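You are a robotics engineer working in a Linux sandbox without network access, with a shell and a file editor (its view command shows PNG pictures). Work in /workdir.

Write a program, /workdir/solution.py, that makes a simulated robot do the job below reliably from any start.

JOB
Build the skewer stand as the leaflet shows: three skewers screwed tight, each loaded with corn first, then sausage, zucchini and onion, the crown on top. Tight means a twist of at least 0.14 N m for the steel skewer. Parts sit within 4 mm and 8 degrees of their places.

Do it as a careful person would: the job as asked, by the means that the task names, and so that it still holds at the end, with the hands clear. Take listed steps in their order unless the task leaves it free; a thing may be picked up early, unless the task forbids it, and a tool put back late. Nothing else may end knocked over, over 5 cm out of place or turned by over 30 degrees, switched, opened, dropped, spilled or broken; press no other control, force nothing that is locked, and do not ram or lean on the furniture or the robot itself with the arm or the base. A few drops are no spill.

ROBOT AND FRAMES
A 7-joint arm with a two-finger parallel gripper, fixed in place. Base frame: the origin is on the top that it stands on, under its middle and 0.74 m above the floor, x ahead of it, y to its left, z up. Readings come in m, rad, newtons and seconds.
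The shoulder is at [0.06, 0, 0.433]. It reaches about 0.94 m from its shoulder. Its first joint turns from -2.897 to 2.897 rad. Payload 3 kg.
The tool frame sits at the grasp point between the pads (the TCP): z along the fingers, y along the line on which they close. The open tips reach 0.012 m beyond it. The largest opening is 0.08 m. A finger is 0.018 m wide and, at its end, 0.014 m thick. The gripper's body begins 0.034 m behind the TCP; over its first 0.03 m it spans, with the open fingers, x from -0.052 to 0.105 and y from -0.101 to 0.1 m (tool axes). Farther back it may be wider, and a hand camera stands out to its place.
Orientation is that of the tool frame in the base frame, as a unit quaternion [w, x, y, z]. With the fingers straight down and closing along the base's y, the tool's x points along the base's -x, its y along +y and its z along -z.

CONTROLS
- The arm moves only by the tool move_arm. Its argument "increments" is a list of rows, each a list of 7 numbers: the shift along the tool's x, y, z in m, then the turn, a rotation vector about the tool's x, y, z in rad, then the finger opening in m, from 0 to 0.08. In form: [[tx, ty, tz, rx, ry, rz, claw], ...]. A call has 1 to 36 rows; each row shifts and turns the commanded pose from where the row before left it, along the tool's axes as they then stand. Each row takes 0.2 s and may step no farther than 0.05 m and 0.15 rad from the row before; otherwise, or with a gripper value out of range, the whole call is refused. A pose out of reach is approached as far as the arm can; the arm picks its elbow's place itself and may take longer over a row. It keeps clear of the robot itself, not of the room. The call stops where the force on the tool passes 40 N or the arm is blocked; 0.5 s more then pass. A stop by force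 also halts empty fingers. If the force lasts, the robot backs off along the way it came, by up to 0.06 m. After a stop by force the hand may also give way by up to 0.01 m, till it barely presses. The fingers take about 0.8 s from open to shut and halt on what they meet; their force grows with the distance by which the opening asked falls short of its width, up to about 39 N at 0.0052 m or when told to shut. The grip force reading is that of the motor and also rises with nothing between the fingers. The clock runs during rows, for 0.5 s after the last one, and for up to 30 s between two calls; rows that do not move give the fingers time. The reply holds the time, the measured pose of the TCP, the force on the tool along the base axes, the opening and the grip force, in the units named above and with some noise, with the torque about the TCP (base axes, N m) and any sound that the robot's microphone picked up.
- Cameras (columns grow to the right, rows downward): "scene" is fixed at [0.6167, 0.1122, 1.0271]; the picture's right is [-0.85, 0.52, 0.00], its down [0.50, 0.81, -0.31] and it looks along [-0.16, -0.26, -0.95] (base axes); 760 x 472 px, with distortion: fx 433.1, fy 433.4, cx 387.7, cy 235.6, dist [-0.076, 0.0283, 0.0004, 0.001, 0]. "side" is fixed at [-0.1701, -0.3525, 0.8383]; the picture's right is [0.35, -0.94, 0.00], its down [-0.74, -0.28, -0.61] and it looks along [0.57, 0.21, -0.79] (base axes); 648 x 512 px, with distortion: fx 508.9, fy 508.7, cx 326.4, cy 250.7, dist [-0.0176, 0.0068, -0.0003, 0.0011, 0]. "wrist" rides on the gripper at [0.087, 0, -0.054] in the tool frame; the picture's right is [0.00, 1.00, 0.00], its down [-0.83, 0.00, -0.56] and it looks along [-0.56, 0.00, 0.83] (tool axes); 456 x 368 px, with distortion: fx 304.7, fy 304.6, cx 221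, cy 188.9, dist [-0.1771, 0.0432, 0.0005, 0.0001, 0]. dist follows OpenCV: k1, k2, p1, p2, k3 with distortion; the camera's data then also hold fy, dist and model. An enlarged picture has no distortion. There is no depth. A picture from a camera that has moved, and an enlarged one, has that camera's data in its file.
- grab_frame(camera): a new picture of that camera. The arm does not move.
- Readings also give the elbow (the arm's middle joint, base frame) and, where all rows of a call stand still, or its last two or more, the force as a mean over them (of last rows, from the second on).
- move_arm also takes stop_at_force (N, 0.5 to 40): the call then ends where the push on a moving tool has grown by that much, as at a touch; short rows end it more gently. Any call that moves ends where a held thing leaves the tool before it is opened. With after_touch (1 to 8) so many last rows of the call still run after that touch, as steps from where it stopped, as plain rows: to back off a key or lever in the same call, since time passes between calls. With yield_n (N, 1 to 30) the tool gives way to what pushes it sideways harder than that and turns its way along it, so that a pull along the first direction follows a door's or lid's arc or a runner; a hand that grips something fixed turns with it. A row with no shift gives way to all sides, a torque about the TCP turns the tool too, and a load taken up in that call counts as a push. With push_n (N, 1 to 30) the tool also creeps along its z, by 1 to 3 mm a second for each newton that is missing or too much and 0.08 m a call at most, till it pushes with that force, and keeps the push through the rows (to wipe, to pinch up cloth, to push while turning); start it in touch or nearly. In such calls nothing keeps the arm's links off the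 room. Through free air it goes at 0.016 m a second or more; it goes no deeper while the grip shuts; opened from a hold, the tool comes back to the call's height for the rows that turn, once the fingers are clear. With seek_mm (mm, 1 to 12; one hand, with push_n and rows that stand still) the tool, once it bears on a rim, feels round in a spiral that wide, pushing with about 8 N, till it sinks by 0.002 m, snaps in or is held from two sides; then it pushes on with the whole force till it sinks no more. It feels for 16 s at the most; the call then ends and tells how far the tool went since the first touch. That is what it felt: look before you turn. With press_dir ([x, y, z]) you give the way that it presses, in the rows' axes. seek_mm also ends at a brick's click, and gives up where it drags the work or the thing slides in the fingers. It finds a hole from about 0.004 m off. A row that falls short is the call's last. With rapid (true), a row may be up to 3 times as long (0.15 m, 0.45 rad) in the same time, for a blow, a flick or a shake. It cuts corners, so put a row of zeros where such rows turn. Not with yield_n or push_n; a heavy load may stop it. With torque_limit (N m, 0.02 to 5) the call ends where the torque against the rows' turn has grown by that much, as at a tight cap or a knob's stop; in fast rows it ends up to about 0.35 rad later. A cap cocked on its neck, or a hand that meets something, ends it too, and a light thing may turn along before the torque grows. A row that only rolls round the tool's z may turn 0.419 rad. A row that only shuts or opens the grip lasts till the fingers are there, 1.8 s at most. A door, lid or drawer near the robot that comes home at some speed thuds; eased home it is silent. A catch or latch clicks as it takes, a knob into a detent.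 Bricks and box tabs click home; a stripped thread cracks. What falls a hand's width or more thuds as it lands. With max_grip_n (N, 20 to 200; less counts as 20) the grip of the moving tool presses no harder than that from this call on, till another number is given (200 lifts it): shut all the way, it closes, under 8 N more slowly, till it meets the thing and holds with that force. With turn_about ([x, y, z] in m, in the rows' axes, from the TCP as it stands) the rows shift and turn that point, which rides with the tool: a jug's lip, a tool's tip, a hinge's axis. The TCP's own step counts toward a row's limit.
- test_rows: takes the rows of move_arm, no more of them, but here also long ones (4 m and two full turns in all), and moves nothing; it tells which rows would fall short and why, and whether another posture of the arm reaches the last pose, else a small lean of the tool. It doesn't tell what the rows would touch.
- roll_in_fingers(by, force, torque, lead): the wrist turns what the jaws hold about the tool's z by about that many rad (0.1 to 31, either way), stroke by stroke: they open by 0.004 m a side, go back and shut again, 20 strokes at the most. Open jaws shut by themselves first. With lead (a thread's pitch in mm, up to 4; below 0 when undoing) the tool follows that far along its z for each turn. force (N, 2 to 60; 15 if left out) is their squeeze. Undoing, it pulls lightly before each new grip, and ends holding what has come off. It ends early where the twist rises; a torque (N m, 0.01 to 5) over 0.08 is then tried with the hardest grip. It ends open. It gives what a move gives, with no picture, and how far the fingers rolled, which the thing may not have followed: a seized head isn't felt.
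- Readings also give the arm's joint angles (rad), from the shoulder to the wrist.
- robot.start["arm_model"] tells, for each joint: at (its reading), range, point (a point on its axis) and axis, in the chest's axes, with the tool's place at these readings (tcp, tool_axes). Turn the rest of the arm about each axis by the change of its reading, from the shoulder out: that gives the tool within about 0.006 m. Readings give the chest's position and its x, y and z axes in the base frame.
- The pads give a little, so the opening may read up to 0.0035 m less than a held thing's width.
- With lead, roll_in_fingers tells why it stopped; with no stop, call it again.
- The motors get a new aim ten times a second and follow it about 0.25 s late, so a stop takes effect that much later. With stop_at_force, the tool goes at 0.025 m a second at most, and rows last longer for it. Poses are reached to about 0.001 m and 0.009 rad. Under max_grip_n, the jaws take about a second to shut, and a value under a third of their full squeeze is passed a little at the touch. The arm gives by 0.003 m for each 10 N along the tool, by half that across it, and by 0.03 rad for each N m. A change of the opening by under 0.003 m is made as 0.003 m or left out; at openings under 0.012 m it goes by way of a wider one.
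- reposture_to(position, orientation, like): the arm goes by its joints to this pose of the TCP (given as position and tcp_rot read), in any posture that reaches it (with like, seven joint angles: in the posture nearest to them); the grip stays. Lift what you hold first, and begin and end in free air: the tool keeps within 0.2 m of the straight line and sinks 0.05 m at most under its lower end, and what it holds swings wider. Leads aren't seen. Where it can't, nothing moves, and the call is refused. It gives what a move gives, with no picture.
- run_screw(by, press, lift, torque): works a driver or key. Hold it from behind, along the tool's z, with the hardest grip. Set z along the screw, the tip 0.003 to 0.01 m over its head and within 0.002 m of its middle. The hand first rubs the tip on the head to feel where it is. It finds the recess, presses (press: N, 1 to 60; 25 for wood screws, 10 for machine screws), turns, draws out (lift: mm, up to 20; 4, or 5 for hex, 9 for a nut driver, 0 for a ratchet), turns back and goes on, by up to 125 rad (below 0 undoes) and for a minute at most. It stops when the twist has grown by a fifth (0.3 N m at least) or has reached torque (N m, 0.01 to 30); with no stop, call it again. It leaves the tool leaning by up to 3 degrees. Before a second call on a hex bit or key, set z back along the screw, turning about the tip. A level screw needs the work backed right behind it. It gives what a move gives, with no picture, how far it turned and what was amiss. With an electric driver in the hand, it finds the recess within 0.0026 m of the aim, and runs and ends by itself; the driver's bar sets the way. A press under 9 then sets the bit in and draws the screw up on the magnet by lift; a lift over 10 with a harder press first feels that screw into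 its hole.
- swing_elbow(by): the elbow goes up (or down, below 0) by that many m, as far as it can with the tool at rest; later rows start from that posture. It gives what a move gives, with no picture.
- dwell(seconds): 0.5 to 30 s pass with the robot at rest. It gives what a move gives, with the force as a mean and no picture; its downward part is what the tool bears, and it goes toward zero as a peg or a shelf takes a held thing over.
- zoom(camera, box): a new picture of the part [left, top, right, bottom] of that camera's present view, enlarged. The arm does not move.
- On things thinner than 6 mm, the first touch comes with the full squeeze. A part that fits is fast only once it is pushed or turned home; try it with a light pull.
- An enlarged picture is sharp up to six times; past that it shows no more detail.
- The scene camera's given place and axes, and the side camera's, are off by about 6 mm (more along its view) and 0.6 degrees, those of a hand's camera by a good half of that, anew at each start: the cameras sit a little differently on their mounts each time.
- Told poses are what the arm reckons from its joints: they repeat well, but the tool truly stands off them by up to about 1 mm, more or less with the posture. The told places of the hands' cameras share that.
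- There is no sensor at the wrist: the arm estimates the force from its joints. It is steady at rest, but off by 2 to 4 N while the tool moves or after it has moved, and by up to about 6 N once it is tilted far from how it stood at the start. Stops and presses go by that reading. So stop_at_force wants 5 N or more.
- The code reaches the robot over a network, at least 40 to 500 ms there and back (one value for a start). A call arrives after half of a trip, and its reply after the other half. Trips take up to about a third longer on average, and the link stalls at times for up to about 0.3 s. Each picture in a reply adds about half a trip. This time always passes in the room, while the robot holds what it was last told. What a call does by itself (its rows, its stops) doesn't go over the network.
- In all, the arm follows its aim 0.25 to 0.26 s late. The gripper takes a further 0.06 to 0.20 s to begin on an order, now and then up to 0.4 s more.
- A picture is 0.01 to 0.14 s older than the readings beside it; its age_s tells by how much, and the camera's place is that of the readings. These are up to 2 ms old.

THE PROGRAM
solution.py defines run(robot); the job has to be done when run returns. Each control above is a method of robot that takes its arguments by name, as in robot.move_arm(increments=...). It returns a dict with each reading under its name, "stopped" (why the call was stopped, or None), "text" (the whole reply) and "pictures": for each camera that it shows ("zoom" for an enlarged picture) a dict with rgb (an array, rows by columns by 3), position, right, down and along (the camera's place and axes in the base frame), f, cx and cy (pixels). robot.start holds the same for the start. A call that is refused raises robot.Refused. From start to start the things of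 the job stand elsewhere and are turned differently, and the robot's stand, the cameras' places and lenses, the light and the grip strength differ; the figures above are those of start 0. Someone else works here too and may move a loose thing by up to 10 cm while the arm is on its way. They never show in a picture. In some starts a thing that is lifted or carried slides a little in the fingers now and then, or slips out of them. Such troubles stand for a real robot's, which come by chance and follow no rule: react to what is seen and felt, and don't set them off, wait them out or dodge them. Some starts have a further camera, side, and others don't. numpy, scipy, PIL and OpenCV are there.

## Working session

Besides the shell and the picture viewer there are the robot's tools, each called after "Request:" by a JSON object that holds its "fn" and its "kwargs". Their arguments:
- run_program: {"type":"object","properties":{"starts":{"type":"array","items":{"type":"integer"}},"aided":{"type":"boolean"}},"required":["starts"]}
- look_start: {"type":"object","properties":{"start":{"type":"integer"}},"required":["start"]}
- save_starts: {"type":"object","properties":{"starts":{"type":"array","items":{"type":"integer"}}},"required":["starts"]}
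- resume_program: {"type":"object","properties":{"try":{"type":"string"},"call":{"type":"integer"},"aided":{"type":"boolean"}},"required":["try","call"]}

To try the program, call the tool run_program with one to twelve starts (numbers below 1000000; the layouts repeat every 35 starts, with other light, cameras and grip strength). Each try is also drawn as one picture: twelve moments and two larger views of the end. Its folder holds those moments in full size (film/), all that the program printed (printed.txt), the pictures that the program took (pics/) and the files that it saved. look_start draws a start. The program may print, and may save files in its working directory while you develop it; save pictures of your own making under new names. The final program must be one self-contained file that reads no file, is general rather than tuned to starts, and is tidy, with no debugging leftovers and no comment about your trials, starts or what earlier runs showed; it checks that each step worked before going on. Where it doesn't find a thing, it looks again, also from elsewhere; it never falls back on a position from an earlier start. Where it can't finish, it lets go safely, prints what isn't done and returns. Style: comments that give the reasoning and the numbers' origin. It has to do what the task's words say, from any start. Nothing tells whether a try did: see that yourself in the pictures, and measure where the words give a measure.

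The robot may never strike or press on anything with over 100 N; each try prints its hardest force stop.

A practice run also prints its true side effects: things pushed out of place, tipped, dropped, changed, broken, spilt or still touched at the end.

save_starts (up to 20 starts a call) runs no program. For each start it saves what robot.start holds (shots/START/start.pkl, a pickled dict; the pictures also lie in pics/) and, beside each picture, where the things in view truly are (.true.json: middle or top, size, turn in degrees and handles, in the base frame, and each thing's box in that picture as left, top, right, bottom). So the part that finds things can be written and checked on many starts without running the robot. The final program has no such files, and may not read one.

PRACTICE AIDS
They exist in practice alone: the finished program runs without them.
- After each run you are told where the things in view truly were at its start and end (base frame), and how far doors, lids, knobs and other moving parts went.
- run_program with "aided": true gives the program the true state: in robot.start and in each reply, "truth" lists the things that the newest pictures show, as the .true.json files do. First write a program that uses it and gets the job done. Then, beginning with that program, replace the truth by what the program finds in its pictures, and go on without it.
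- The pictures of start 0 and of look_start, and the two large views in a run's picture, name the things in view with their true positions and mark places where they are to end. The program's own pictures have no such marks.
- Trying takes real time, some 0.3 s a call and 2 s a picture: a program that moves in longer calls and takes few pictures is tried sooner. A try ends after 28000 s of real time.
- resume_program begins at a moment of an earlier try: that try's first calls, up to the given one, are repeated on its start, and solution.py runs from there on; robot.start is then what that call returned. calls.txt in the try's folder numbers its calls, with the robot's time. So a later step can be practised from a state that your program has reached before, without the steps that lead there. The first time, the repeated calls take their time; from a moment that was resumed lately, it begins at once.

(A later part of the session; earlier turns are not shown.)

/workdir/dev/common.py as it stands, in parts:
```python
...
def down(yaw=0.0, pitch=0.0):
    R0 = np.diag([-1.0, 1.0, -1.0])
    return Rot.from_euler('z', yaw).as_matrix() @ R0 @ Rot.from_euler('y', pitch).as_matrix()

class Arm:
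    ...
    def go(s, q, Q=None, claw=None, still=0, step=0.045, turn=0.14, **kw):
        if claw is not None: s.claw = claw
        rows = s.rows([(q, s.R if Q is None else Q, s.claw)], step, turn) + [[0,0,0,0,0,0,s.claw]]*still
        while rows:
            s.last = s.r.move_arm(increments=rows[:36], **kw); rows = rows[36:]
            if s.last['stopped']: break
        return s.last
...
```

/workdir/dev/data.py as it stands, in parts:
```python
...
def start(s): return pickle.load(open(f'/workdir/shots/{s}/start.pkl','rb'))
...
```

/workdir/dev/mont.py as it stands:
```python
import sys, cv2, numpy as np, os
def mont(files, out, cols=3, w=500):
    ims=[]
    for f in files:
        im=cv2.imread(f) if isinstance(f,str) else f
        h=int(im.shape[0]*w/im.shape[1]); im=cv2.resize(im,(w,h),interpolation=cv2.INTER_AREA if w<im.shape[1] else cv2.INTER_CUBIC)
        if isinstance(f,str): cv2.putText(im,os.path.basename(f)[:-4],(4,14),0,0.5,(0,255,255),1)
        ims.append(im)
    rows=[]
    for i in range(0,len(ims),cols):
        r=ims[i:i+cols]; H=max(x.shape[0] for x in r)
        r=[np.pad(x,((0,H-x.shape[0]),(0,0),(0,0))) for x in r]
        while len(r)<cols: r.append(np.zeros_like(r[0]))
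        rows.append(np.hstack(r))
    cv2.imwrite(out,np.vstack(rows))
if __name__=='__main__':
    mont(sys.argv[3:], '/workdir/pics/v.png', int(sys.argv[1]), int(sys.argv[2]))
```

View /workdir/pics/v.png

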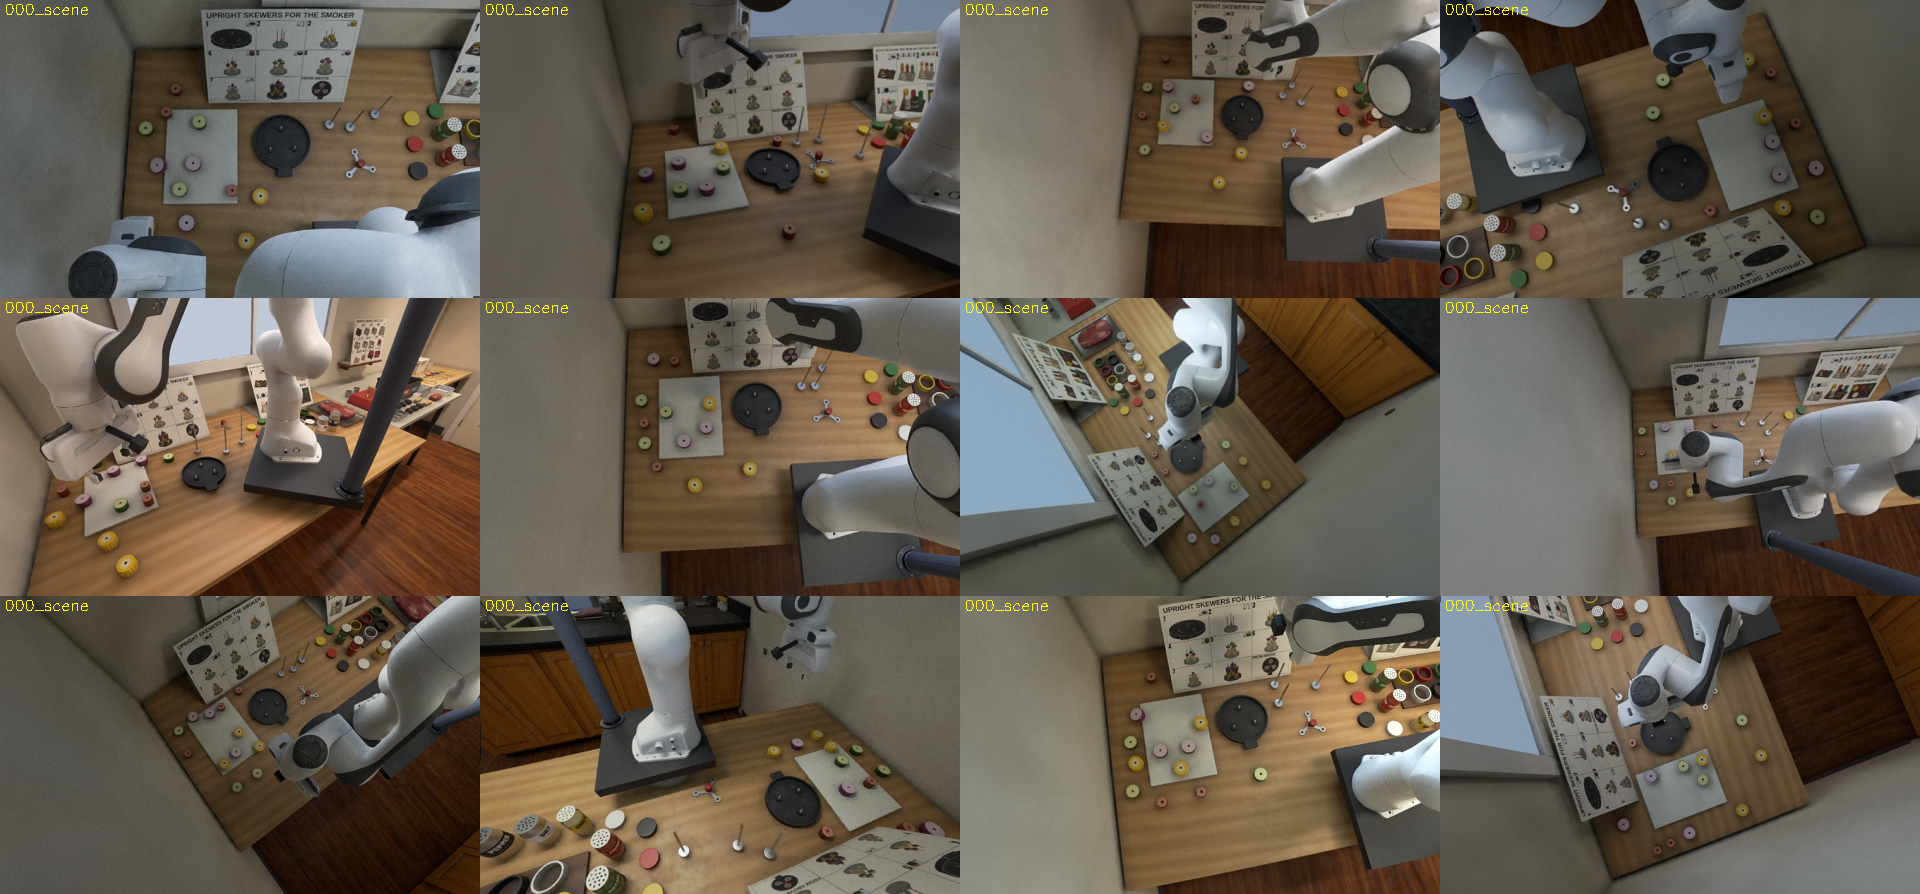

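```bash
cd /workdir; cat > dev/e10.py <<'E'
def run(robot):
    a = Arm(robot)
    S = np.array([0.06, 0.0])
    cmd = [a.p, a.R]
    def pose(az, r, z, rel, pitch):
        return np.array([0.06 + r*np.cos(az), r*np.sin(az), z]), down(az + rel, pitch)
    def move(k0, k1, still=0):
        k0, k1 = np.array(k0), np.array(k1)
        n = int(np.ceil(max(abs(k1[0]-k0[0])*max(k0[1],k1[1])/0.03, np.linalg.norm((k1-k0)[1:3])/0.03, abs((k1-k0)[0]+(k1-k0)[3])/0.1, abs(k1-k0)[4]/0.1, 1)))
        rows = []
        for t in np.arange(1, n+1)/n:
            p, R = pose(*(k0 + (k1-k0)*t))
            rows.append([*map(float, cmd[1].T @ (p - cmd[0])), *map(float, Rot.from_matrix(cmd[1].T @ R).as_rotvec()), 0.08])
            cmd[:] = p, R
        rows += [[0,0,0,0,0,0,0.08]]*still
        while rows:
            a.last = robot.move_arm(increments=rows[:36]); rows = rows[36:]
            if a.last['stopped']: print('STOP', a.last['stopped'])
        err('moved')
    def err(tag):
        print(tag, a.last['time'], np.round((a.p - cmd[0])*1000, 1), np.round(Rot.from_matrix(a.R @ cmd[1].T).as_rotvec()*1000, 1), np.round(a.last['joint angles'], 2), a.last['elbow'])
    d = a.p[:2] - S; az = np.arctan2(d[1], d[0])
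    k = [az, np.linalg.norm(d), a.p[2], -az, 0]
    k1 = [az, 0.36, 0.42, -az, 0]; move(k, k1); k = k1
    azs = np.radians([-90, -54, -18, 18, 54, 90])
    if az > 0: azs = azs[::-1]
    log = []
    for i, z in enumerate(azs):
        k1 = [z, 0.33, 0.44, 0, -0.42]; move(k, k1); k = k1
        if i in (1, 4):
            for j in range(3):
                a.last = robot.dwell(seconds=0.5); err(' dwell')
        g = robot.grab_frame(camera='wrist')
        log.append(({q: a.last[q] for q in ('position', 'tcp_rot', 'joint angles')}, g['pictures']['wrist'], g.get('truth')))
    pickle.dump((log, {k: v for k, v in robot.start.items()}), open('log.pkl', 'wb'))
E
python3 - <<'E'
import sys; sys.path.insert(0,'dev')
from common import *
print(down(0,-0.42))
E
cat dev/common.py dev/e10.py > solution.py
```

```text
[[-0.91308894  0.          0.40776045]
 [ 0.          1.          0.        ]
 [-0.40776045  0.         -0.91308894]]
```

```bash
cd /workdir; sed -i 's/k1 = \[z, 0.33, 0.44, 0, -0.42\]/k1 = [z, 0.35, 0.48, 0, 0.33]/' dev/e10.py; cat dev/common.py dev/e10.py > solution.py
```

```text
(no output)
```

Request:
{"fn": "run_program", "kwargs": {"starts": [0,5,8,24], "aided": true}}

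```text
start 0: the program ran to its end; ended at 24 s after 19 calls; force stops 0; side effects: none; picture: runs/013_start0/film.png
truly, at the start (base frame, m): skewer pan middle [0.311, -0.214, 0.013], turned -178.0 degrees; corn wheel middle [0.707, -0.281, 0.014], turned -23.0 degrees; sausage slice middle [0.471, -0.276, 0.022], turned 126.0 degrees; zucchini slice middle [0.465, -0.035, 0.011], turned 60.0 degrees; onion slice middle [0.632, -0.387, 0.019], turned -56.0 degrees; corn wheel middle [0.524, 0.043, 0.014], turned 74.0 degrees; sausage slice middle [0.675, -0.047, 0.013], turned -151.0 degrees; zucchini slice middle [0.236, -0.06, 0.011], turned 119.0 degrees; onion slice middle [0.615, -0.163, 0.021], turned 67.0 degrees; corn wheel middle [0.481, -0.198, 0.023], turned 106.0 degrees; sausage slice middle [0.385, -0.068, 0.013], turned 84.0 degrees; zucchini slice middle [0.325, -0.352, 0.011], turned 179.0 degrees; onion slice middle [0.573, -0.042, 0.012], turned -84.0 degrees; skewer crown middle [0.102, -0.22, 0.017], turned 171.0 degrees; steel skewer middle [0.259, -0.351, 0.078], turned -152.0 degrees; steel skewer middle [0.13, -0.308, 0.078], turned -179.0 degrees
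truly, at the end (base frame, m): skewer pan middle [0.311, -0.214, 0.013], turned -178.0 degrees; corn wheel middle [0.707, -0.281, 0.014], turned -23.0 degrees; sausage slice middle [0.471, -0.276, 0.022], turned 126.0 degrees; zucchini slice middle [0.465, -0.035, 0.011], turned 60.0 degrees; onion slice middle [0.632, -0.387, 0.019], turned -56.0 degrees; corn wheel middle [0.524, 0.043, 0.014], turned 74.0 degrees; sausage slice middle [0.675, -0.047, 0.013], turned -151.0 degrees; zucchini slice middle [0.236, -0.06, 0.011], turned 119.0 degrees; onion slice middle [0.615, -0.163, 0.021], turned 67.0 degrees; corn wheel middle [0.481, -0.198, 0.023], turned 106.0 degrees; sausage slice middle [0.385, -0.068, 0.013], turned 84.0 degrees; zucchini slice middle [0.325, -0.352, 0.011], turned 179.0 degrees; onion slice middle [0.573, -0.042, 0.012], turned -84.0 degrees; skewer crown middle [0.102, -0.22, 0.017], turned 171.0 degrees; steel skewer middle [0.259, -0.351, 0.078], turned -152.0 degrees; steel skewer middle [0.13, -0.308, 0.078], turned -179.0 degrees
moved 1.8 [-0.2 -0.8 -0.5] [ 2. -4.  0.] [ 0.43 -0.58  0.01  2.66  0.01  1.06  0.44] [-0.035, -0.0419, 0.7422]
moved 5.6 [-0.6 -0.2 -0.6] [ 0.4 -7.7  5.6] [ 1.1  -0.47  0.41  2.34  0.13  1.57 -0.16] [-0.0031, -0.053, 0.7489]
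moved 7.8 [ 0.5 -0.4 -0.4] [ 0.2  5.9 -2.4] [ 0.78 -0.43  0.14  2.34  0.05  1.56 -0.06] [0.0112, -0.0319, 0.7541]
 dwell 8.9 [ 0.3 -0.3 -0.4] [-2.   3.   2.8] [ 0.78 -0.43  0.14  2.34  0.04  1.56 -0.06] [0.0112, -0.0319, 0.7541]
 dwell 9.9 [ 0.3 -0.3 -0.4] [-2.   3.   2.8] [ 0.78 -0.43  0.14  2.34  0.04  1.56 -0.06] [0.0112, -0.0319, 0.7541]
 dwell 11.0 [ 0.3 -0.3 -0.4] [-2.   3.   2.8] [ 0.78 -0.43  0.14  2.34  0.04  1.56 -0.06] [0.0112, -0.0319, 0.7541]
moved 13.3 [ 1.2 -1.  -0.2] [ 6.8  2.7 -1.8] [ 0.49 -0.43 -0.16  2.34 -0.04  1.56  0.05] [0.015, -0.0379, 0.754]
moved 15.6 [ 1.  -0.8  0.5] [ 4.8  0.9 -0.2] [ 0.18 -0.47 -0.43  2.33 -0.14  1.58  0.16] [-0.008, -0.0479, 0.749]
moved 17.9 [ 0.6 -0.6  0.6] [ 2.1 -1.9 -0.7] [-0.14 -0.56 -0.68  2.32 -0.25  1.61  0.3 ] [-0.06, -0.0361, 0.735]
 dwell 18.9 [ 0.8 -0.4  0.6] [ 3.3 -0.3  1.2] [-0.14 -0.56 -0.68  2.32 -0.25  1.61  0.3 ] [-0.06, -0.0361, 0.735]
 dwell 20.0 [ 0.8 -0.4  0.6] [ 3.3 -0.3  1.2] [-0.14 -0.56 -0.68  2.32 -0.25  1.61  0.3 ] [-0.06, -0.0361, 0.735]
 dwell 21.0 [ 0.8 -0.4  0.6] [ 3.3 -0.3  1.2] [-0.14 -0.56 -0.68  2.32 -0.25  1.61  0.3 ] [-0.06, -0.0361, 0.735]
moved 23.4 [ 0.6 -0.1  0.8] [-0.4  0.7 -4.2] [-0.51 -0.71 -0.85  2.31 -0.38  1.67  0.46] [-0.1151, 0.026, 0.708]

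start 5: the program ran to its end; ended at 26 s after 19 calls; force stops 0; side effects: none; picture: runs/013_start5/film.png
truly, at the start (base frame, m): skewer pan middle [0.322, 0.11, 0.013], turned -141.0 degrees; corn wheel middle [0.694, 0.416, 0.014], turned 125.0 degrees; sausage slice middle [0.779, 0.318, 0.013], turned -66.0 degrees; zucchini slice middle [0.506, 0.055, 0.011], turned 131.0 degrees; onion slice middle [0.663, 0.339, 0.021], turned 91.0 degrees; corn wheel middle [0.389, 0.481, 0.014], turned 3.0 degrees; sausage slice middle [0.452, 0.285, 0.022], turned -24.0 degrees; zucchini slice middle [0.787, 0.159, 0.011], turned 64.0 degrees; onion slice middle [0.666, 0.19, 0.021], turned -131.0 degrees; corn wheel middle [0.485, 0.436, 0.014], turned 30.0 degrees; sausage slice middle [0.496, 0.232, 0.022], turned 128.0 degrees; zucchini slice middle [0.528, 0.322, 0.02], turned -168.0 degrees; onion slice middle [0.597, 0.107, 0.021], turned -155.0 degrees; skewer crown middle [0.37, -0.281, 0.017], turned -174.0 degrees; steel skewer middle [0.406, -0.018, 0.078], turned -127.0 degrees; steel skewer middle [0.283, -0.043, 0.078], turned -118.0 degrees
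truly, at the end (base frame, m): skewer pan middle [0.322, 0.11, 0.013], turned -141.0 degrees; corn wheel middle [0.694, 0.416, 0.014], turned 125.0 degrees; sausage slice middle [0.779, 0.318, 0.013], turned -66.0 degrees; zucchini slice middle [0.506, 0.055, 0.011], turned 131.0 degrees; onion slice middle [0.663, 0.339, 0.021], turned 91.0 degrees; corn wheel middle [0.389, 0.481, 0.014], turned 3.0 degrees; sausage slice middle [0.452, 0.285, 0.022], turned -24.0 degrees; zucchini slice middle [0.787, 0.159, 0.011], turned 64.0 degrees; onion slice middle [0.666, 0.19, 0.021], turned -131.0 degrees; corn wheel middle [0.485, 0.436, 0.014], turned 30.0 degrees; sausage slice middle [0.496, 0.232, 0.022], turned 128.0 degrees; zucchini slice middle [0.528, 0.322, 0.02], turned -168.0 degrees; onion slice middle [0.597, 0.107, 0.021], turned -155.0 degrees; skewer crown middle [0.37, -0.281, 0.017], turned -174.0 degrees; steel skewer middle [0.406, -0.018, 0.078], turned -127.0 degrees; steel skewer middle [0.283, -0.043, 0.078], turned -118.0 degrees
moved 2.2 [ 0.4 -0.8 -0.4] [ 2. -2.  0.] [ 0.76 -0.58  0.05  2.66  0.03  1.06  0.79] [-0.0179, -0.0692, 0.7431]
moved 6.0 [ 0.1 -0.8  0. ] [ 0.4 -3.5 -3.7] [ 1.31 -0.44  0.23  2.34  0.07  1.56 -0.08] [0.0251, -0.056, 0.7529]
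moved 8.5 [ 1.  -0.4  0.1] [-1.6  5.  -2.1] [ 1.   -0.42 -0.05  2.34 -0.01  1.56  0.02] [0.0342, -0.049, 0.755]
 dwell 9.6 [ 0.8 -0.2  0.1] [-2.2  2.5  0.1] [ 1.   -0.42 -0.05  2.34 -0.02  1.56  0.02] [0.0342, -0.049, 0.755]
 dwell 10.8 [ 0.8 -0.2  0.1] [-2.2  2.5  0.1] [ 1.   -0.42 -0.05  2.34 -0.02  1.56  0.02] [0.0342, -0.049, 0.755]
 dwell 11.9 [ 0.8 -0.2  0.1] [-2.2  2.5  0.1] [ 1.   -0.42 -0.05  2.34 -0.02  1.56  0.02] [0.0342, -0.049, 0.755]
moved 14.4 [ 1.1 -0.9  0.7] [ 0.7  1.7 -2.7] [ 0.73 -0.46 -0.36  2.33 -0.12  1.57  0.13] [0.0269, -0.0679, 0.7511]
moved 16.9 [ 1.3 -0.6  1.7] [ 4.5 -1.1 -0.2] [ 0.39 -0.52 -0.6   2.32 -0.21  1.6   0.25] [-0.014, -0.081, 0.74]
moved 19.4 [ 0.9 -1.4  0.8] [ 5.5 -3.2 -3.9] [ 0.05 -0.66 -0.81  2.31 -0.34  1.65  0.4 ] [-0.0851, -0.0669, 0.7179]
 dwell 20.5 [ 1.4 -1.   0.9] [ 2.1 -1.9 -0.7] [ 0.05 -0.66 -0.81  2.31 -0.34  1.65  0.4 ] [-0.0851, -0.0669, 0.7179]
 dwell 21.6 [ 1.4 -1.1  0.9] [ 2.1 -1.9 -0.7] [ 0.05 -0.66 -0.81  2.31 -0.34  1.65  0.4 ] [-0.0851, -0.0669, 0.7179]
 dwell 22.8 [ 1.4 -1.1  0.9] [ 2.1 -1.9 -0.7] [ 0.05 -0.66 -0.81  2.31 -0.34  1.65  0.4 ] [-0.0851, -0.0669, 0.7179]
moved 25.2 [ 1.  -0.7  1.2] [ 1.  -3.5 -4.9] [-0.37 -0.83 -0.94  2.3  -0.46  1.73  0.56] [-0.1499, 0.0091, 0.683]

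start 8: the program ran to its end; ended at 27 s after 19 calls; force stops 0; side effects: none; picture: runs/013_start8/film.png
truly, at the start (base frame, m): skewer pan middle [0.289, 0.331, 0.013], turned -92.0 degrees; corn wheel middle [0.281, 0.576, 0.023], turned -10.0 degrees; sausage slice middle [0.139, 0.598, 0.013], turned -38.0 degrees; zucchini slice middle [0.434, 0.728, 0.011], turned -8.0 degrees; onion slice middle [0.143, 0.684, 0.012], turned 34.0 degrees; corn wheel middle [0.313, 0.504, 0.023], turned -83.0 degrees; sausage slice middle [0.314, 0.733, 0.013], turned 137.0 degrees; zucchini slice middle [0.055, 0.601, 0.011], turned 6.0 degrees; onion slice middle [0.438, 0.601, 0.021], turned -59.0 degrees; corn wheel middle [0.086, 0.507, 0.014], turned 0.0 degrees; sausage slice middle [0.43, 0.329, 0.013], turned -61.0 degrees; zucchini slice middle [0.076, 0.389, 0.011], turned 105.0 degrees; onion slice middle [0.409, 0.472, 0.021], turned 126.0 degrees; skewer crown middle [0.229, 0.107, 0.017], turned -93.0 degrees; steel skewer middle [0.422, 0.182, 0.078], turned -107.0 degrees; steel skewer middle [0.354, 0.053, 0.078], turned -85.0 degrees
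truly, at the end (base frame, m): skewer pan middle [0.289, 0.331, 0.013], turned -92.0 degrees; corn wheel middle [0.281, 0.576, 0.023], turned -10.0 degrees; sausage slice middle [0.139, 0.598, 0.013], turned -38.0 degrees; zucchini slice middle [0.434, 0.728, 0.011], turned -8.0 degrees; onion slice middle [0.143, 0.684, 0.012], turned 34.0 degrees; corn wheel middle [0.313, 0.504, 0.023], turned -83.0 degrees; sausage slice middle [0.314, 0.733, 0.013], turned 137.0 degrees; zucchini slice middle [0.055, 0.601, 0.011], turned 6.0 degrees; onion slice middle [0.438, 0.601, 0.021], turned -59.0 degrees; corn wheel middle [0.086, 0.507, 0.014], turned 0.0 degrees; sausage slice middle [0.43, 0.329, 0.013], turned -61.0 degrees; zucchini slice middle [0.076, 0.389, 0.011], turned 105.0 degrees; onion slice middle [0.409, 0.472, 0.021], turned 126.0 degrees; skewer crown middle [0.229, 0.107, 0.017], turned -93.0 degrees; steel skewer middle [0.422, 0.182, 0.078], turned -107.0 degrees; steel skewer middle [0.354, 0.053, 0.078], turned -85.0 degrees
moved 2.0 [-0.5 -0.8 -0.9] [4. 0. 0.] [ 1.36 -0.58  0.    2.66  0.    1.05  1.36] [0.0382, -0.1021, 0.742]
moved 6.0 [-0.3  0.  -0.6] [-1.  -1.2  1.6] [ 1.75 -0.43 -0.15  2.34 -0.05  1.56  0.06] [0.083, -0.0551, 0.754]
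moved 8.6 [ 0.9  0.1 -0.5] [ 1.1  4.2 -2.2] [ 1.44 -0.47 -0.43  2.33 -0.14  1.57  0.16] [0.084, -0.08, 0.7488]
 dwell 9.8 [ 0.4  0.5 -0.4] [-1.3  0.8  0.3] [ 1.44 -0.47 -0.43  2.33 -0.14  1.57  0.17] [0.084, -0.08, 0.7488]
 dwell 11.1 [ 0.4  0.5 -0.4] [-1.3  0.8  0.3] [ 1.44 -0.47 -0.43  2.33 -0.14  1.57  0.17] [0.084, -0.08, 0.7488]
 dwell 12.3 [ 0.4  0.5 -0.4] [-1.3  0.8  0.3] [ 1.44 -0.47 -0.43  2.33 -0.14  1.57  0.17] [0.084, -0.08, 0.7488]
moved 14.9 [ 0.6 -0.6  0. ] [ 2.6  4.  -1.2] [ 1.11 -0.56 -0.67  2.33 -0.25  1.61  0.29] [0.056, -0.125, 0.735]
moved 17.6 [-0.1 -0.4  0.3] [2.9 1.2 0.1] [ 0.75 -0.71 -0.86  2.31 -0.38  1.67  0.45] [-0.0191, -0.1591, 0.707]
moved 20.2 [-0.2 -1.2  0.5] [ 4.2 -2.9  0.8] [ 0.32 -0.89 -0.96  2.29 -0.5   1.76  0.6 ] [-0.1229, -0.131, 0.669]
 dwell 21.4 [ 0.1 -0.9  0.4] [ 3.5 -2.2 -5.4] [ 0.32 -0.88 -0.96  2.29 -0.5   1.76  0.61] [-0.1231, -0.1309, 0.67]
 dwell 22.6 [ 0.1 -0.9  0.4] [ 3.5 -2.2 -5.4] [ 0.32 -0.88 -0.96  2.29 -0.5   1.76  0.61] [-0.1231, -0.1309, 0.67]
 dwell 23.9 [ 0.1 -0.9  0.4] [ 3.5 -2.2 -5.4] [ 0.32 -0.88 -0.96  2.29 -0.5   1.76  0.61] [-0.1231, -0.1309, 0.67]
moved 26.6 [-0.7 -0.5  0.4] [ 1.  -6.3 -5.3] [-0.17 -1.06 -1.    2.28 -0.6   1.85  0.74] [-0.2008, -0.025, 0.627]

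start 24: the program ran to its end; ended at 27 s after 19 calls; force stops 0; side effects: none; picture: runs/013_start24/film.png
truly, at the start (base frame, m): skewer pan middle [0.28, -0.213, 0.013], turned 180.0 degrees; corn wheel middle [0.625, -0.124, 0.02], turned 151.0 degrees; sausage slice middle [0.624, -0.233, 0.018], turned -166.0 degrees; zucchini slice middle [0.396, 0.021, 0.011], turned 100.0 degrees; onion slice middle [0.568, -0.482, 0.012], turned 111.0 degrees; corn wheel middle [0.545, -0.157, 0.023], turned -119.0 degrees; sausage slice middle [0.455, -0.212, 0.022], turned -31.0 degrees; zucchini slice middle [0.547, 0.078, 0.011], turned 139.0 degrees; onion slice middle [0.243, -0.353, 0.012], turned 17.0 degrees; corn wheel middle [0.309, -0.047, 0.014], turned 153.0 degrees; sausage slice middle [0.488, 0.007, 0.013], turned -50.0 degrees; zucchini slice middle [0.669, -0.338, 0.011], turned 22.0 degrees; onion slice middle [0.371, -0.355, 0.012], turned -178.0 degrees; skewer crown middle [0.103, -0.162, 0.017], turned -180.0 degrees; steel skewer middle [0.17, -0.347, 0.078], turned 143.0 degrees; steel skewer middle [0.161, -0.249, 0.078], turned 173.0 degrees
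truly, at the end (base frame, m): skewer pan middle [0.28, -0.213, 0.013], turned 180.0 degrees; corn wheel middle [0.625, -0.124, 0.02], turned 151.0 degrees; sausage slice middle [0.624, -0.233, 0.018], turned -166.0 degrees; zucchini slice middle [0.396, 0.021, 0.011], turned 100.0 degrees; onion slice middle [0.568, -0.482, 0.012], turned 111.0 degrees; corn wheel middle [0.545, -0.157, 0.023], turned -119.0 degrees; sausage slice middle [0.455, -0.212, 0.022], turned -31.0 degrees; zucchini slice middle [0.547, 0.078, 0.011], turned 139.0 degrees; onion slice middle [0.243, -0.353, 0.012], turned 17.0 degrees; corn wheel middle [0.309, -0.047, 0.014], turned 153.0 degrees; sausage slice middle [0.488, 0.007, 0.013], turned -50.0 degrees; zucchini slice middle [0.669, -0.338, 0.011], turned 22.0 degrees; onion slice middle [0.371, -0.355, 0.012], turned -178.0 degrees; skewer crown middle [0.103, -0.162, 0.017], turned -180.0 degrees; steel skewer middle [0.17, -0.347, 0.078], turned 143.0 degrees; steel skewer middle [0.161, -0.249, 0.078], turned 173.0 degrees
moved 1.3 [-0.1 -0.4  0.5] [0. 0. 0.] [-1.26 -0.58 -0.02  2.66 -0.01  1.06 -1.26] [0.0271, 0.0978, 0.743]
moved 5.3 [-0.3 -0.2  0.1] [ 2.4  3.5 -3.7] [-1.68 -0.43  0.09  2.34  0.03  1.56 -0.03] [0.0732, 0.0552, 0.7549]
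moved 8.0 [0.3 0.3 0.4] [2.9 1.8 6.1] [-1.38 -0.46  0.37  2.33  0.12  1.57 -0.15] [0.0761, 0.076, 0.7499]
 dwell 9.3 [ 0.3 -0.   0.5] [ 5.1 -1.2  0.9] [-1.38 -0.46  0.37  2.33  0.12  1.57 -0.15] [0.0761, 0.075, 0.75]
 dwell 10.5 [ 0.3 -0.   0.5] [ 5.1 -1.2  0.9] [-1.38 -0.46  0.37  2.33  0.12  1.57 -0.15] [0.0761, 0.075, 0.75]
 dwell 11.8 [ 0.3 -0.   0.5] [ 5.1 -1.2  0.9] [-1.38 -0.46  0.37  2.33  0.12  1.57 -0.15] [0.0761, 0.075, 0.75]
moved 14.6 [0.7 0.3 0.2] [-3.   2.1  1.1] [-1.06 -0.54  0.63  2.33  0.23  1.6  -0.27] [0.0499, 0.1158, 0.7382]
moved 17.3 [0.6 0.3 0.7] [0.  1.6 5.4] [-0.7  -0.67  0.82  2.31  0.35  1.65 -0.42] [-0.0182, 0.145, 0.7152]
moved 20.0 [-0.  -0.2  1.1] [-2.9  0.3  3.2] [-0.23 -0.8   0.92  2.3   0.44  1.71 -0.54] [-0.1121, 0.108, 0.6891]
 dwell 21.3 [ 0.4 -0.3  1. ] [ 0.5  1.7 -0. ] [-0.23 -0.8   0.92  2.3   0.45  1.71 -0.54] [-0.1121, 0.108, 0.6891]
 dwell 22.5 [ 0.4 -0.3  1. ] [ 0.5  1.7 -0. ] [-0.23 -0.8   0.92  2.3   0.45  1.71 -0.54] [-0.1121, 0.108, 0.6891]
 dwell 23.8 [ 0.4 -0.3  1. ] [ 0.5  1.7 -0. ] [-0.23 -0.8   0.92  2.3   0.45  1.71 -0.54] [-0.1121, 0.108, 0.6891]
moved 26.9 [-0.4  0.1  1.9] [ 1.8 -4.   2.1] [ 0.55 -0.69  0.83  2.31  0.36  1.66 -0.43] [-0.1049, -0.0298, 0.713]
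```

```bash
cd /workdir; ls runs
```

```text
003_start1
004_start1
005_start1
006_start1
007_start1
008_start1
009_start2
010_start2
011_start1
012_start1
013_start0
013_start24
013_start5
013_start8
```

```bash
cd /workdir; ls runs/013_start0/pics | head -30; cat runs/013_start0/pics/*_wrist.json | head -c 1500; python3 dev/mont.py 6 330 $(for s in 0 5 8 24; do ls runs/013_start$s/pics/*_wrist.png | tail -6; done)
```

```text
000_scene.json
000_scene.png
000_side.json
000_side.png
000_wrist.json
000_wrist.png
004_wrist.json
004_wrist.png
010_wrist.json
010_wrist.png
012_wrist.json
012_wrist.png
014_wrist.json
014_wrist.png
020_wrist.json
020_wrist.png
023_wrist.json
023_wrist.png
{"position": [0.4295, 0.2157, 0.3829], "right": [0.0002, 1.0, 0.0002], "down": [0.8269, -0.0002, 0.5623], "along": [0.5623, 0.0001, -0.8269], "f": 304.7, "cx": 221.0, "cy": 188.9, "fy": 304.6, "dist": [-0.1771, 0.0432, 0.0005, 0.0001, 0], "model": "radial", "age_s": 0.108}{"position": [0.0589, 0.2854, 0.5578], "right": [-1.0, -0.0039, -0.007], "down": [-0.0057, 0.9643, 0.2646], "along": [0.0058, 0.2646, -0.9643], "f": 304.7, "cx": 221.0, "cy": 188.9, "fy": 304.6, "dist": [-0.1771, 0.0432, 0.0005, 0.0001, 0], "model": "radial", "age_s": 0.087}{"position": [0.2281, 0.2307, 0.5581], "right": [-0.81, 0.5865, 0.002], "down": [0.5665, 0.7815, 0.2614], "along": [0.1517, 0.2128, -0.9652], "f": 304.7, "cx": 221.0, "cy": 188.9, "fy": 304.6, "dist": [-0.1771, 0.0432, 0.0005, 0.0001, 0], "model": "radial", "age_s": 0.106}{"position": [0.3322, 0.0868, 0.5585], "right": [-0.3076, 0.9515, 0.0049], "down": [0.9181, 0.2955, 0.2645], "along": [0.2502, 0.0859, -0.9644], "f": 304.7, "cx": 221.0, "cy": 188.9, "fy": 304.6, "dist": [-0.1771, 0.0432, 0.0005, 0.0001, 0], "model": "radial", "age_s": 0.116}{"position":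 [0.3325, -0.0893, 0.5591], "right": [0.3085, 0.9512, 0.0038], "down": [0.9174, -0.2987, 0.2628], "along": [0.2511, -0.0775, -0.9649], "f": 304.7, "cx": 221.0, "cy": 188.9, "fy": 304.6, "dist": [-0.1771, 0.0432, 0.0005, 0.0001, 0], "model": "radial", "age_s": 0.093}{"position": [0.228, -0.2317, 0.5591], "right": [0.8083, 0.5887, 0.0015], "down": [0.5678, -0.7803, 0.2621], "along": [0.1555
```

View /workdir/pics/v.png

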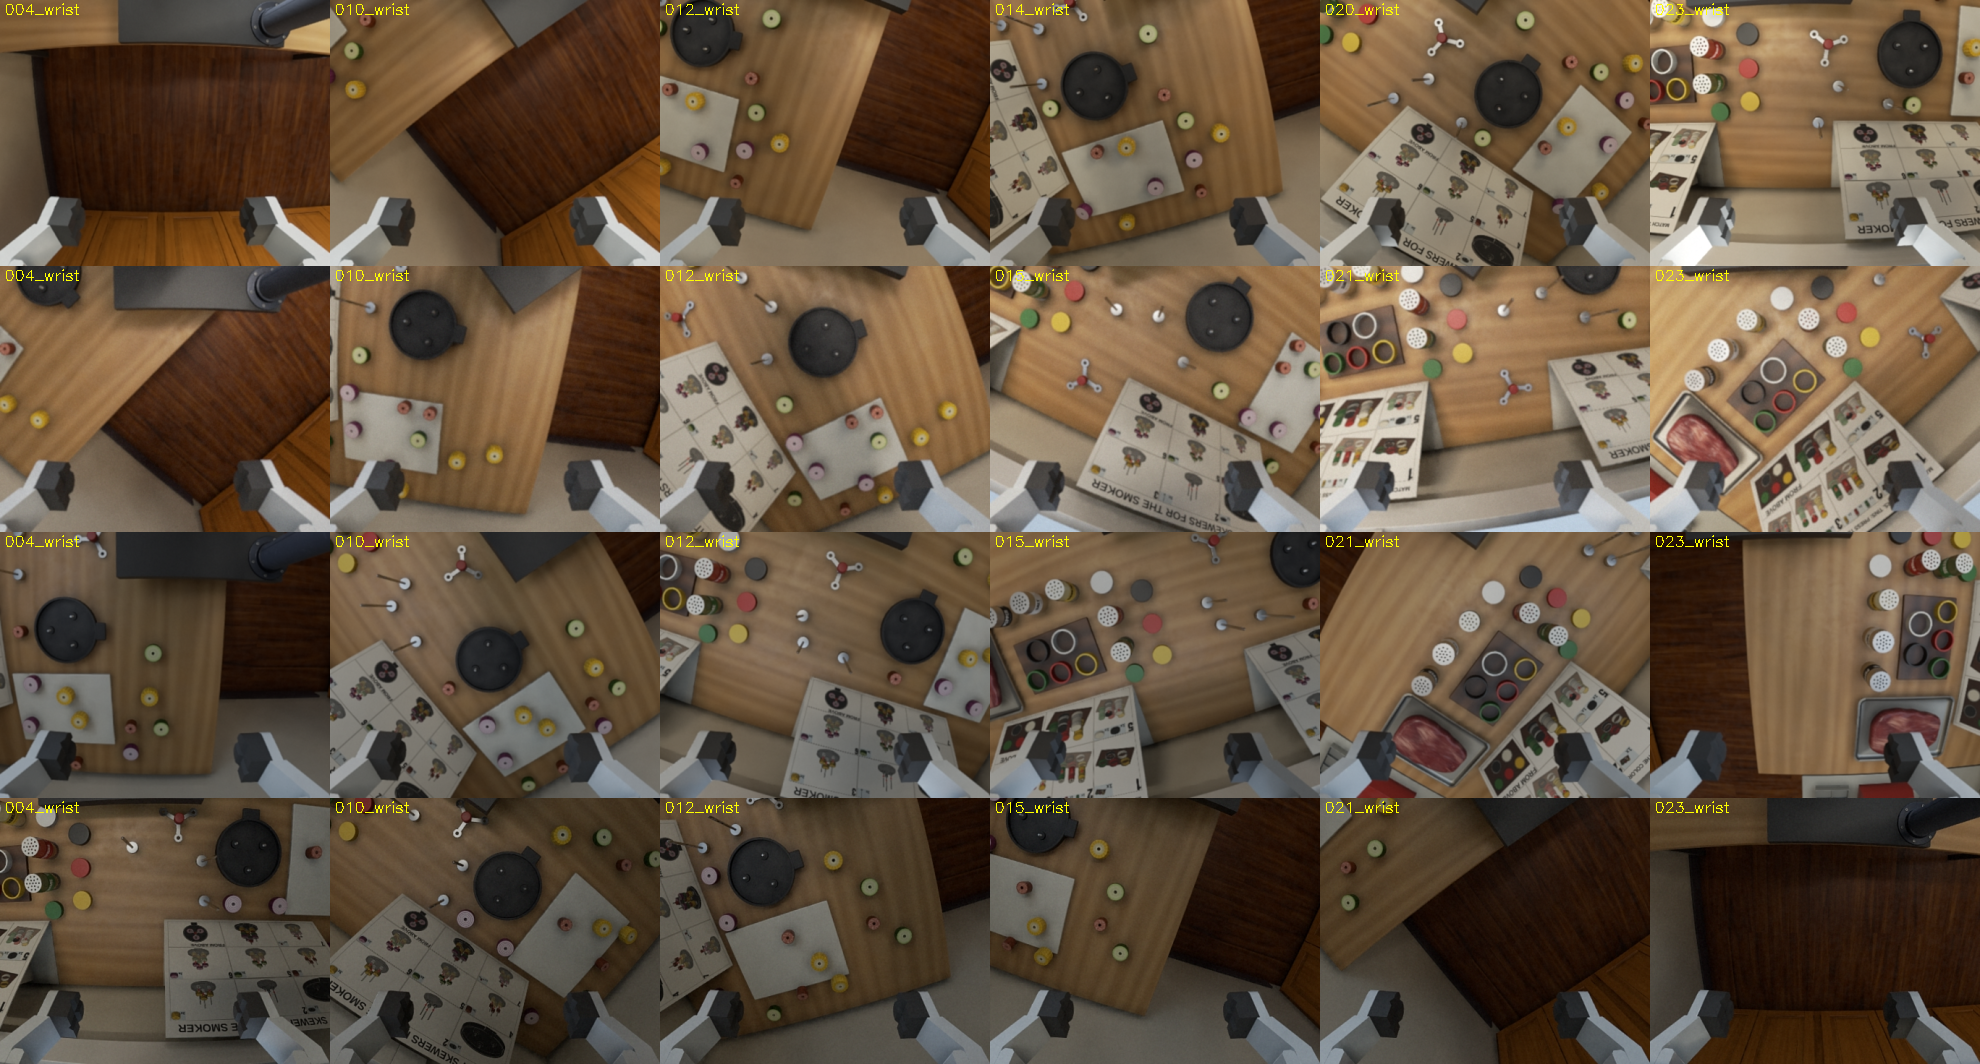

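View /workdir/runs/013_start24/film.png

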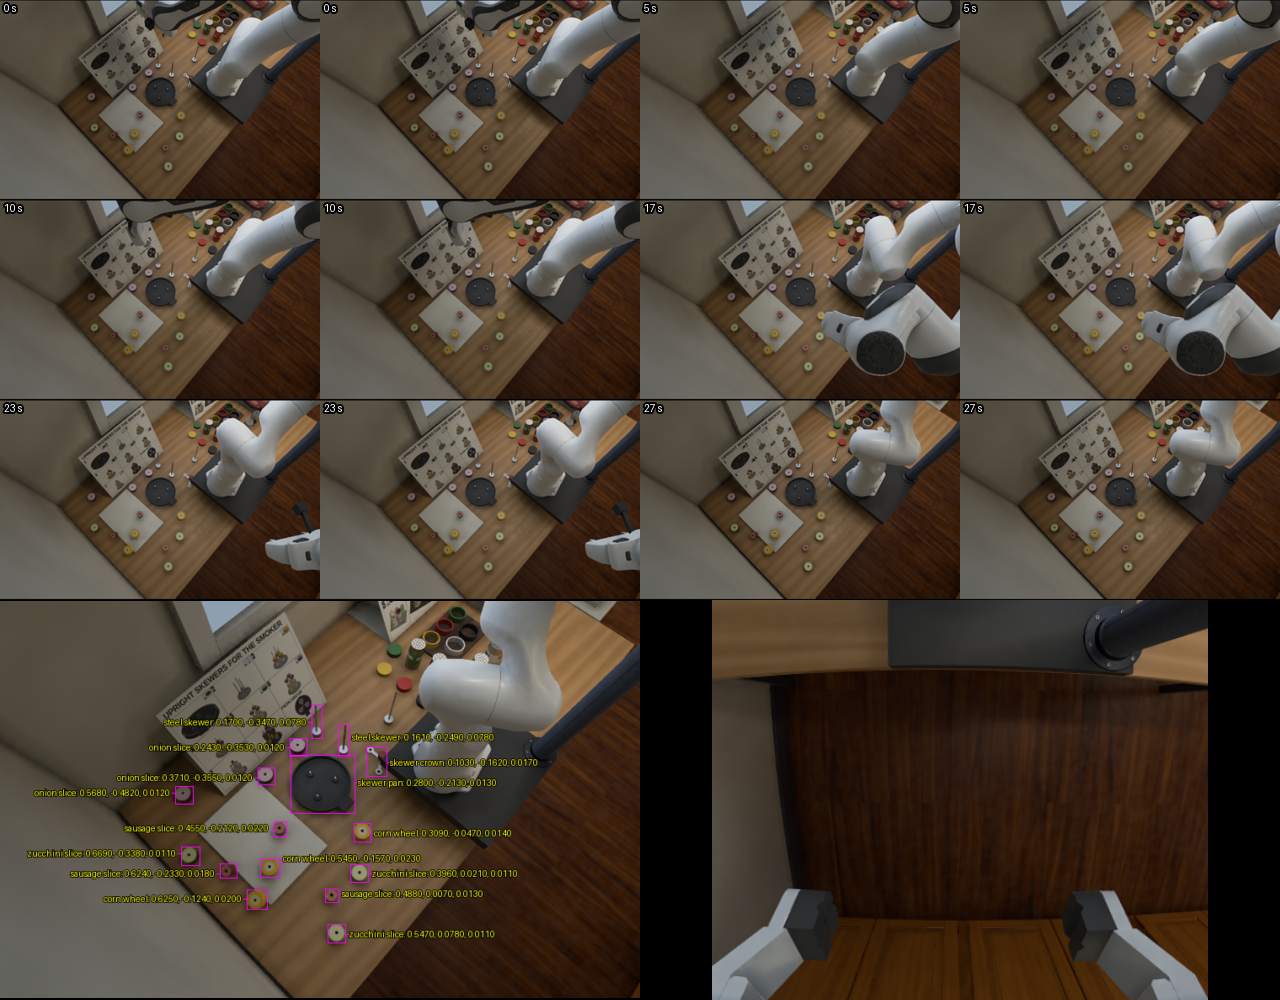

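```bash
cd /workdir; cat > dev/e11.py <<'E'
def run(robot):
    a = Arm(robot)
    def quat(R):
        x, y, z, w = Rot.from_matrix(R).as_quat(); return [float(v) for v in (w, x, y, z)]
    d = a.p[:2] - [0.06, 0]; az = np.arctan2(d[1], d[0])
    a.go([0.06 + 0.36*np.cos(az), 0.36*np.sin(az), 0.42])
    azs = np.radians([-90, -60, -30, 0, 30, 60, 90])
    if az > 0: azs = azs[::-1]
    log = []; out = []
    for i, z in enumerate(azs):
        p = [float(0.06 + 0.35*np.cos(z)), float(0.35*np.sin(z)), 0.48]
        a.last = robot.reposture_to(position=p, orientation=quat(down(z, 0.33)), like=[float(z), -0.4, 0, 2.3, 0, 1.5, 0])
        out.append((a.last['time'], round(a.last['joint angles'][2], 2), round(float(np.linalg.norm(a.p - p))*1000, 1)))
        g = robot.grab_frame(camera='wrist')
        log.append(({q: a.last[q] for q in ('position', 'tcp_rot', 'joint angles')}, g['pictures']['wrist'], g.get('truth')))
    print(out)
    pickle.dump((log, {k: v for k, v in robot.start.items()}), open('log.pkl', 'wb'))
E
cat dev/common.py dev/e11.py > solution.py
```

```text
(no output)
```

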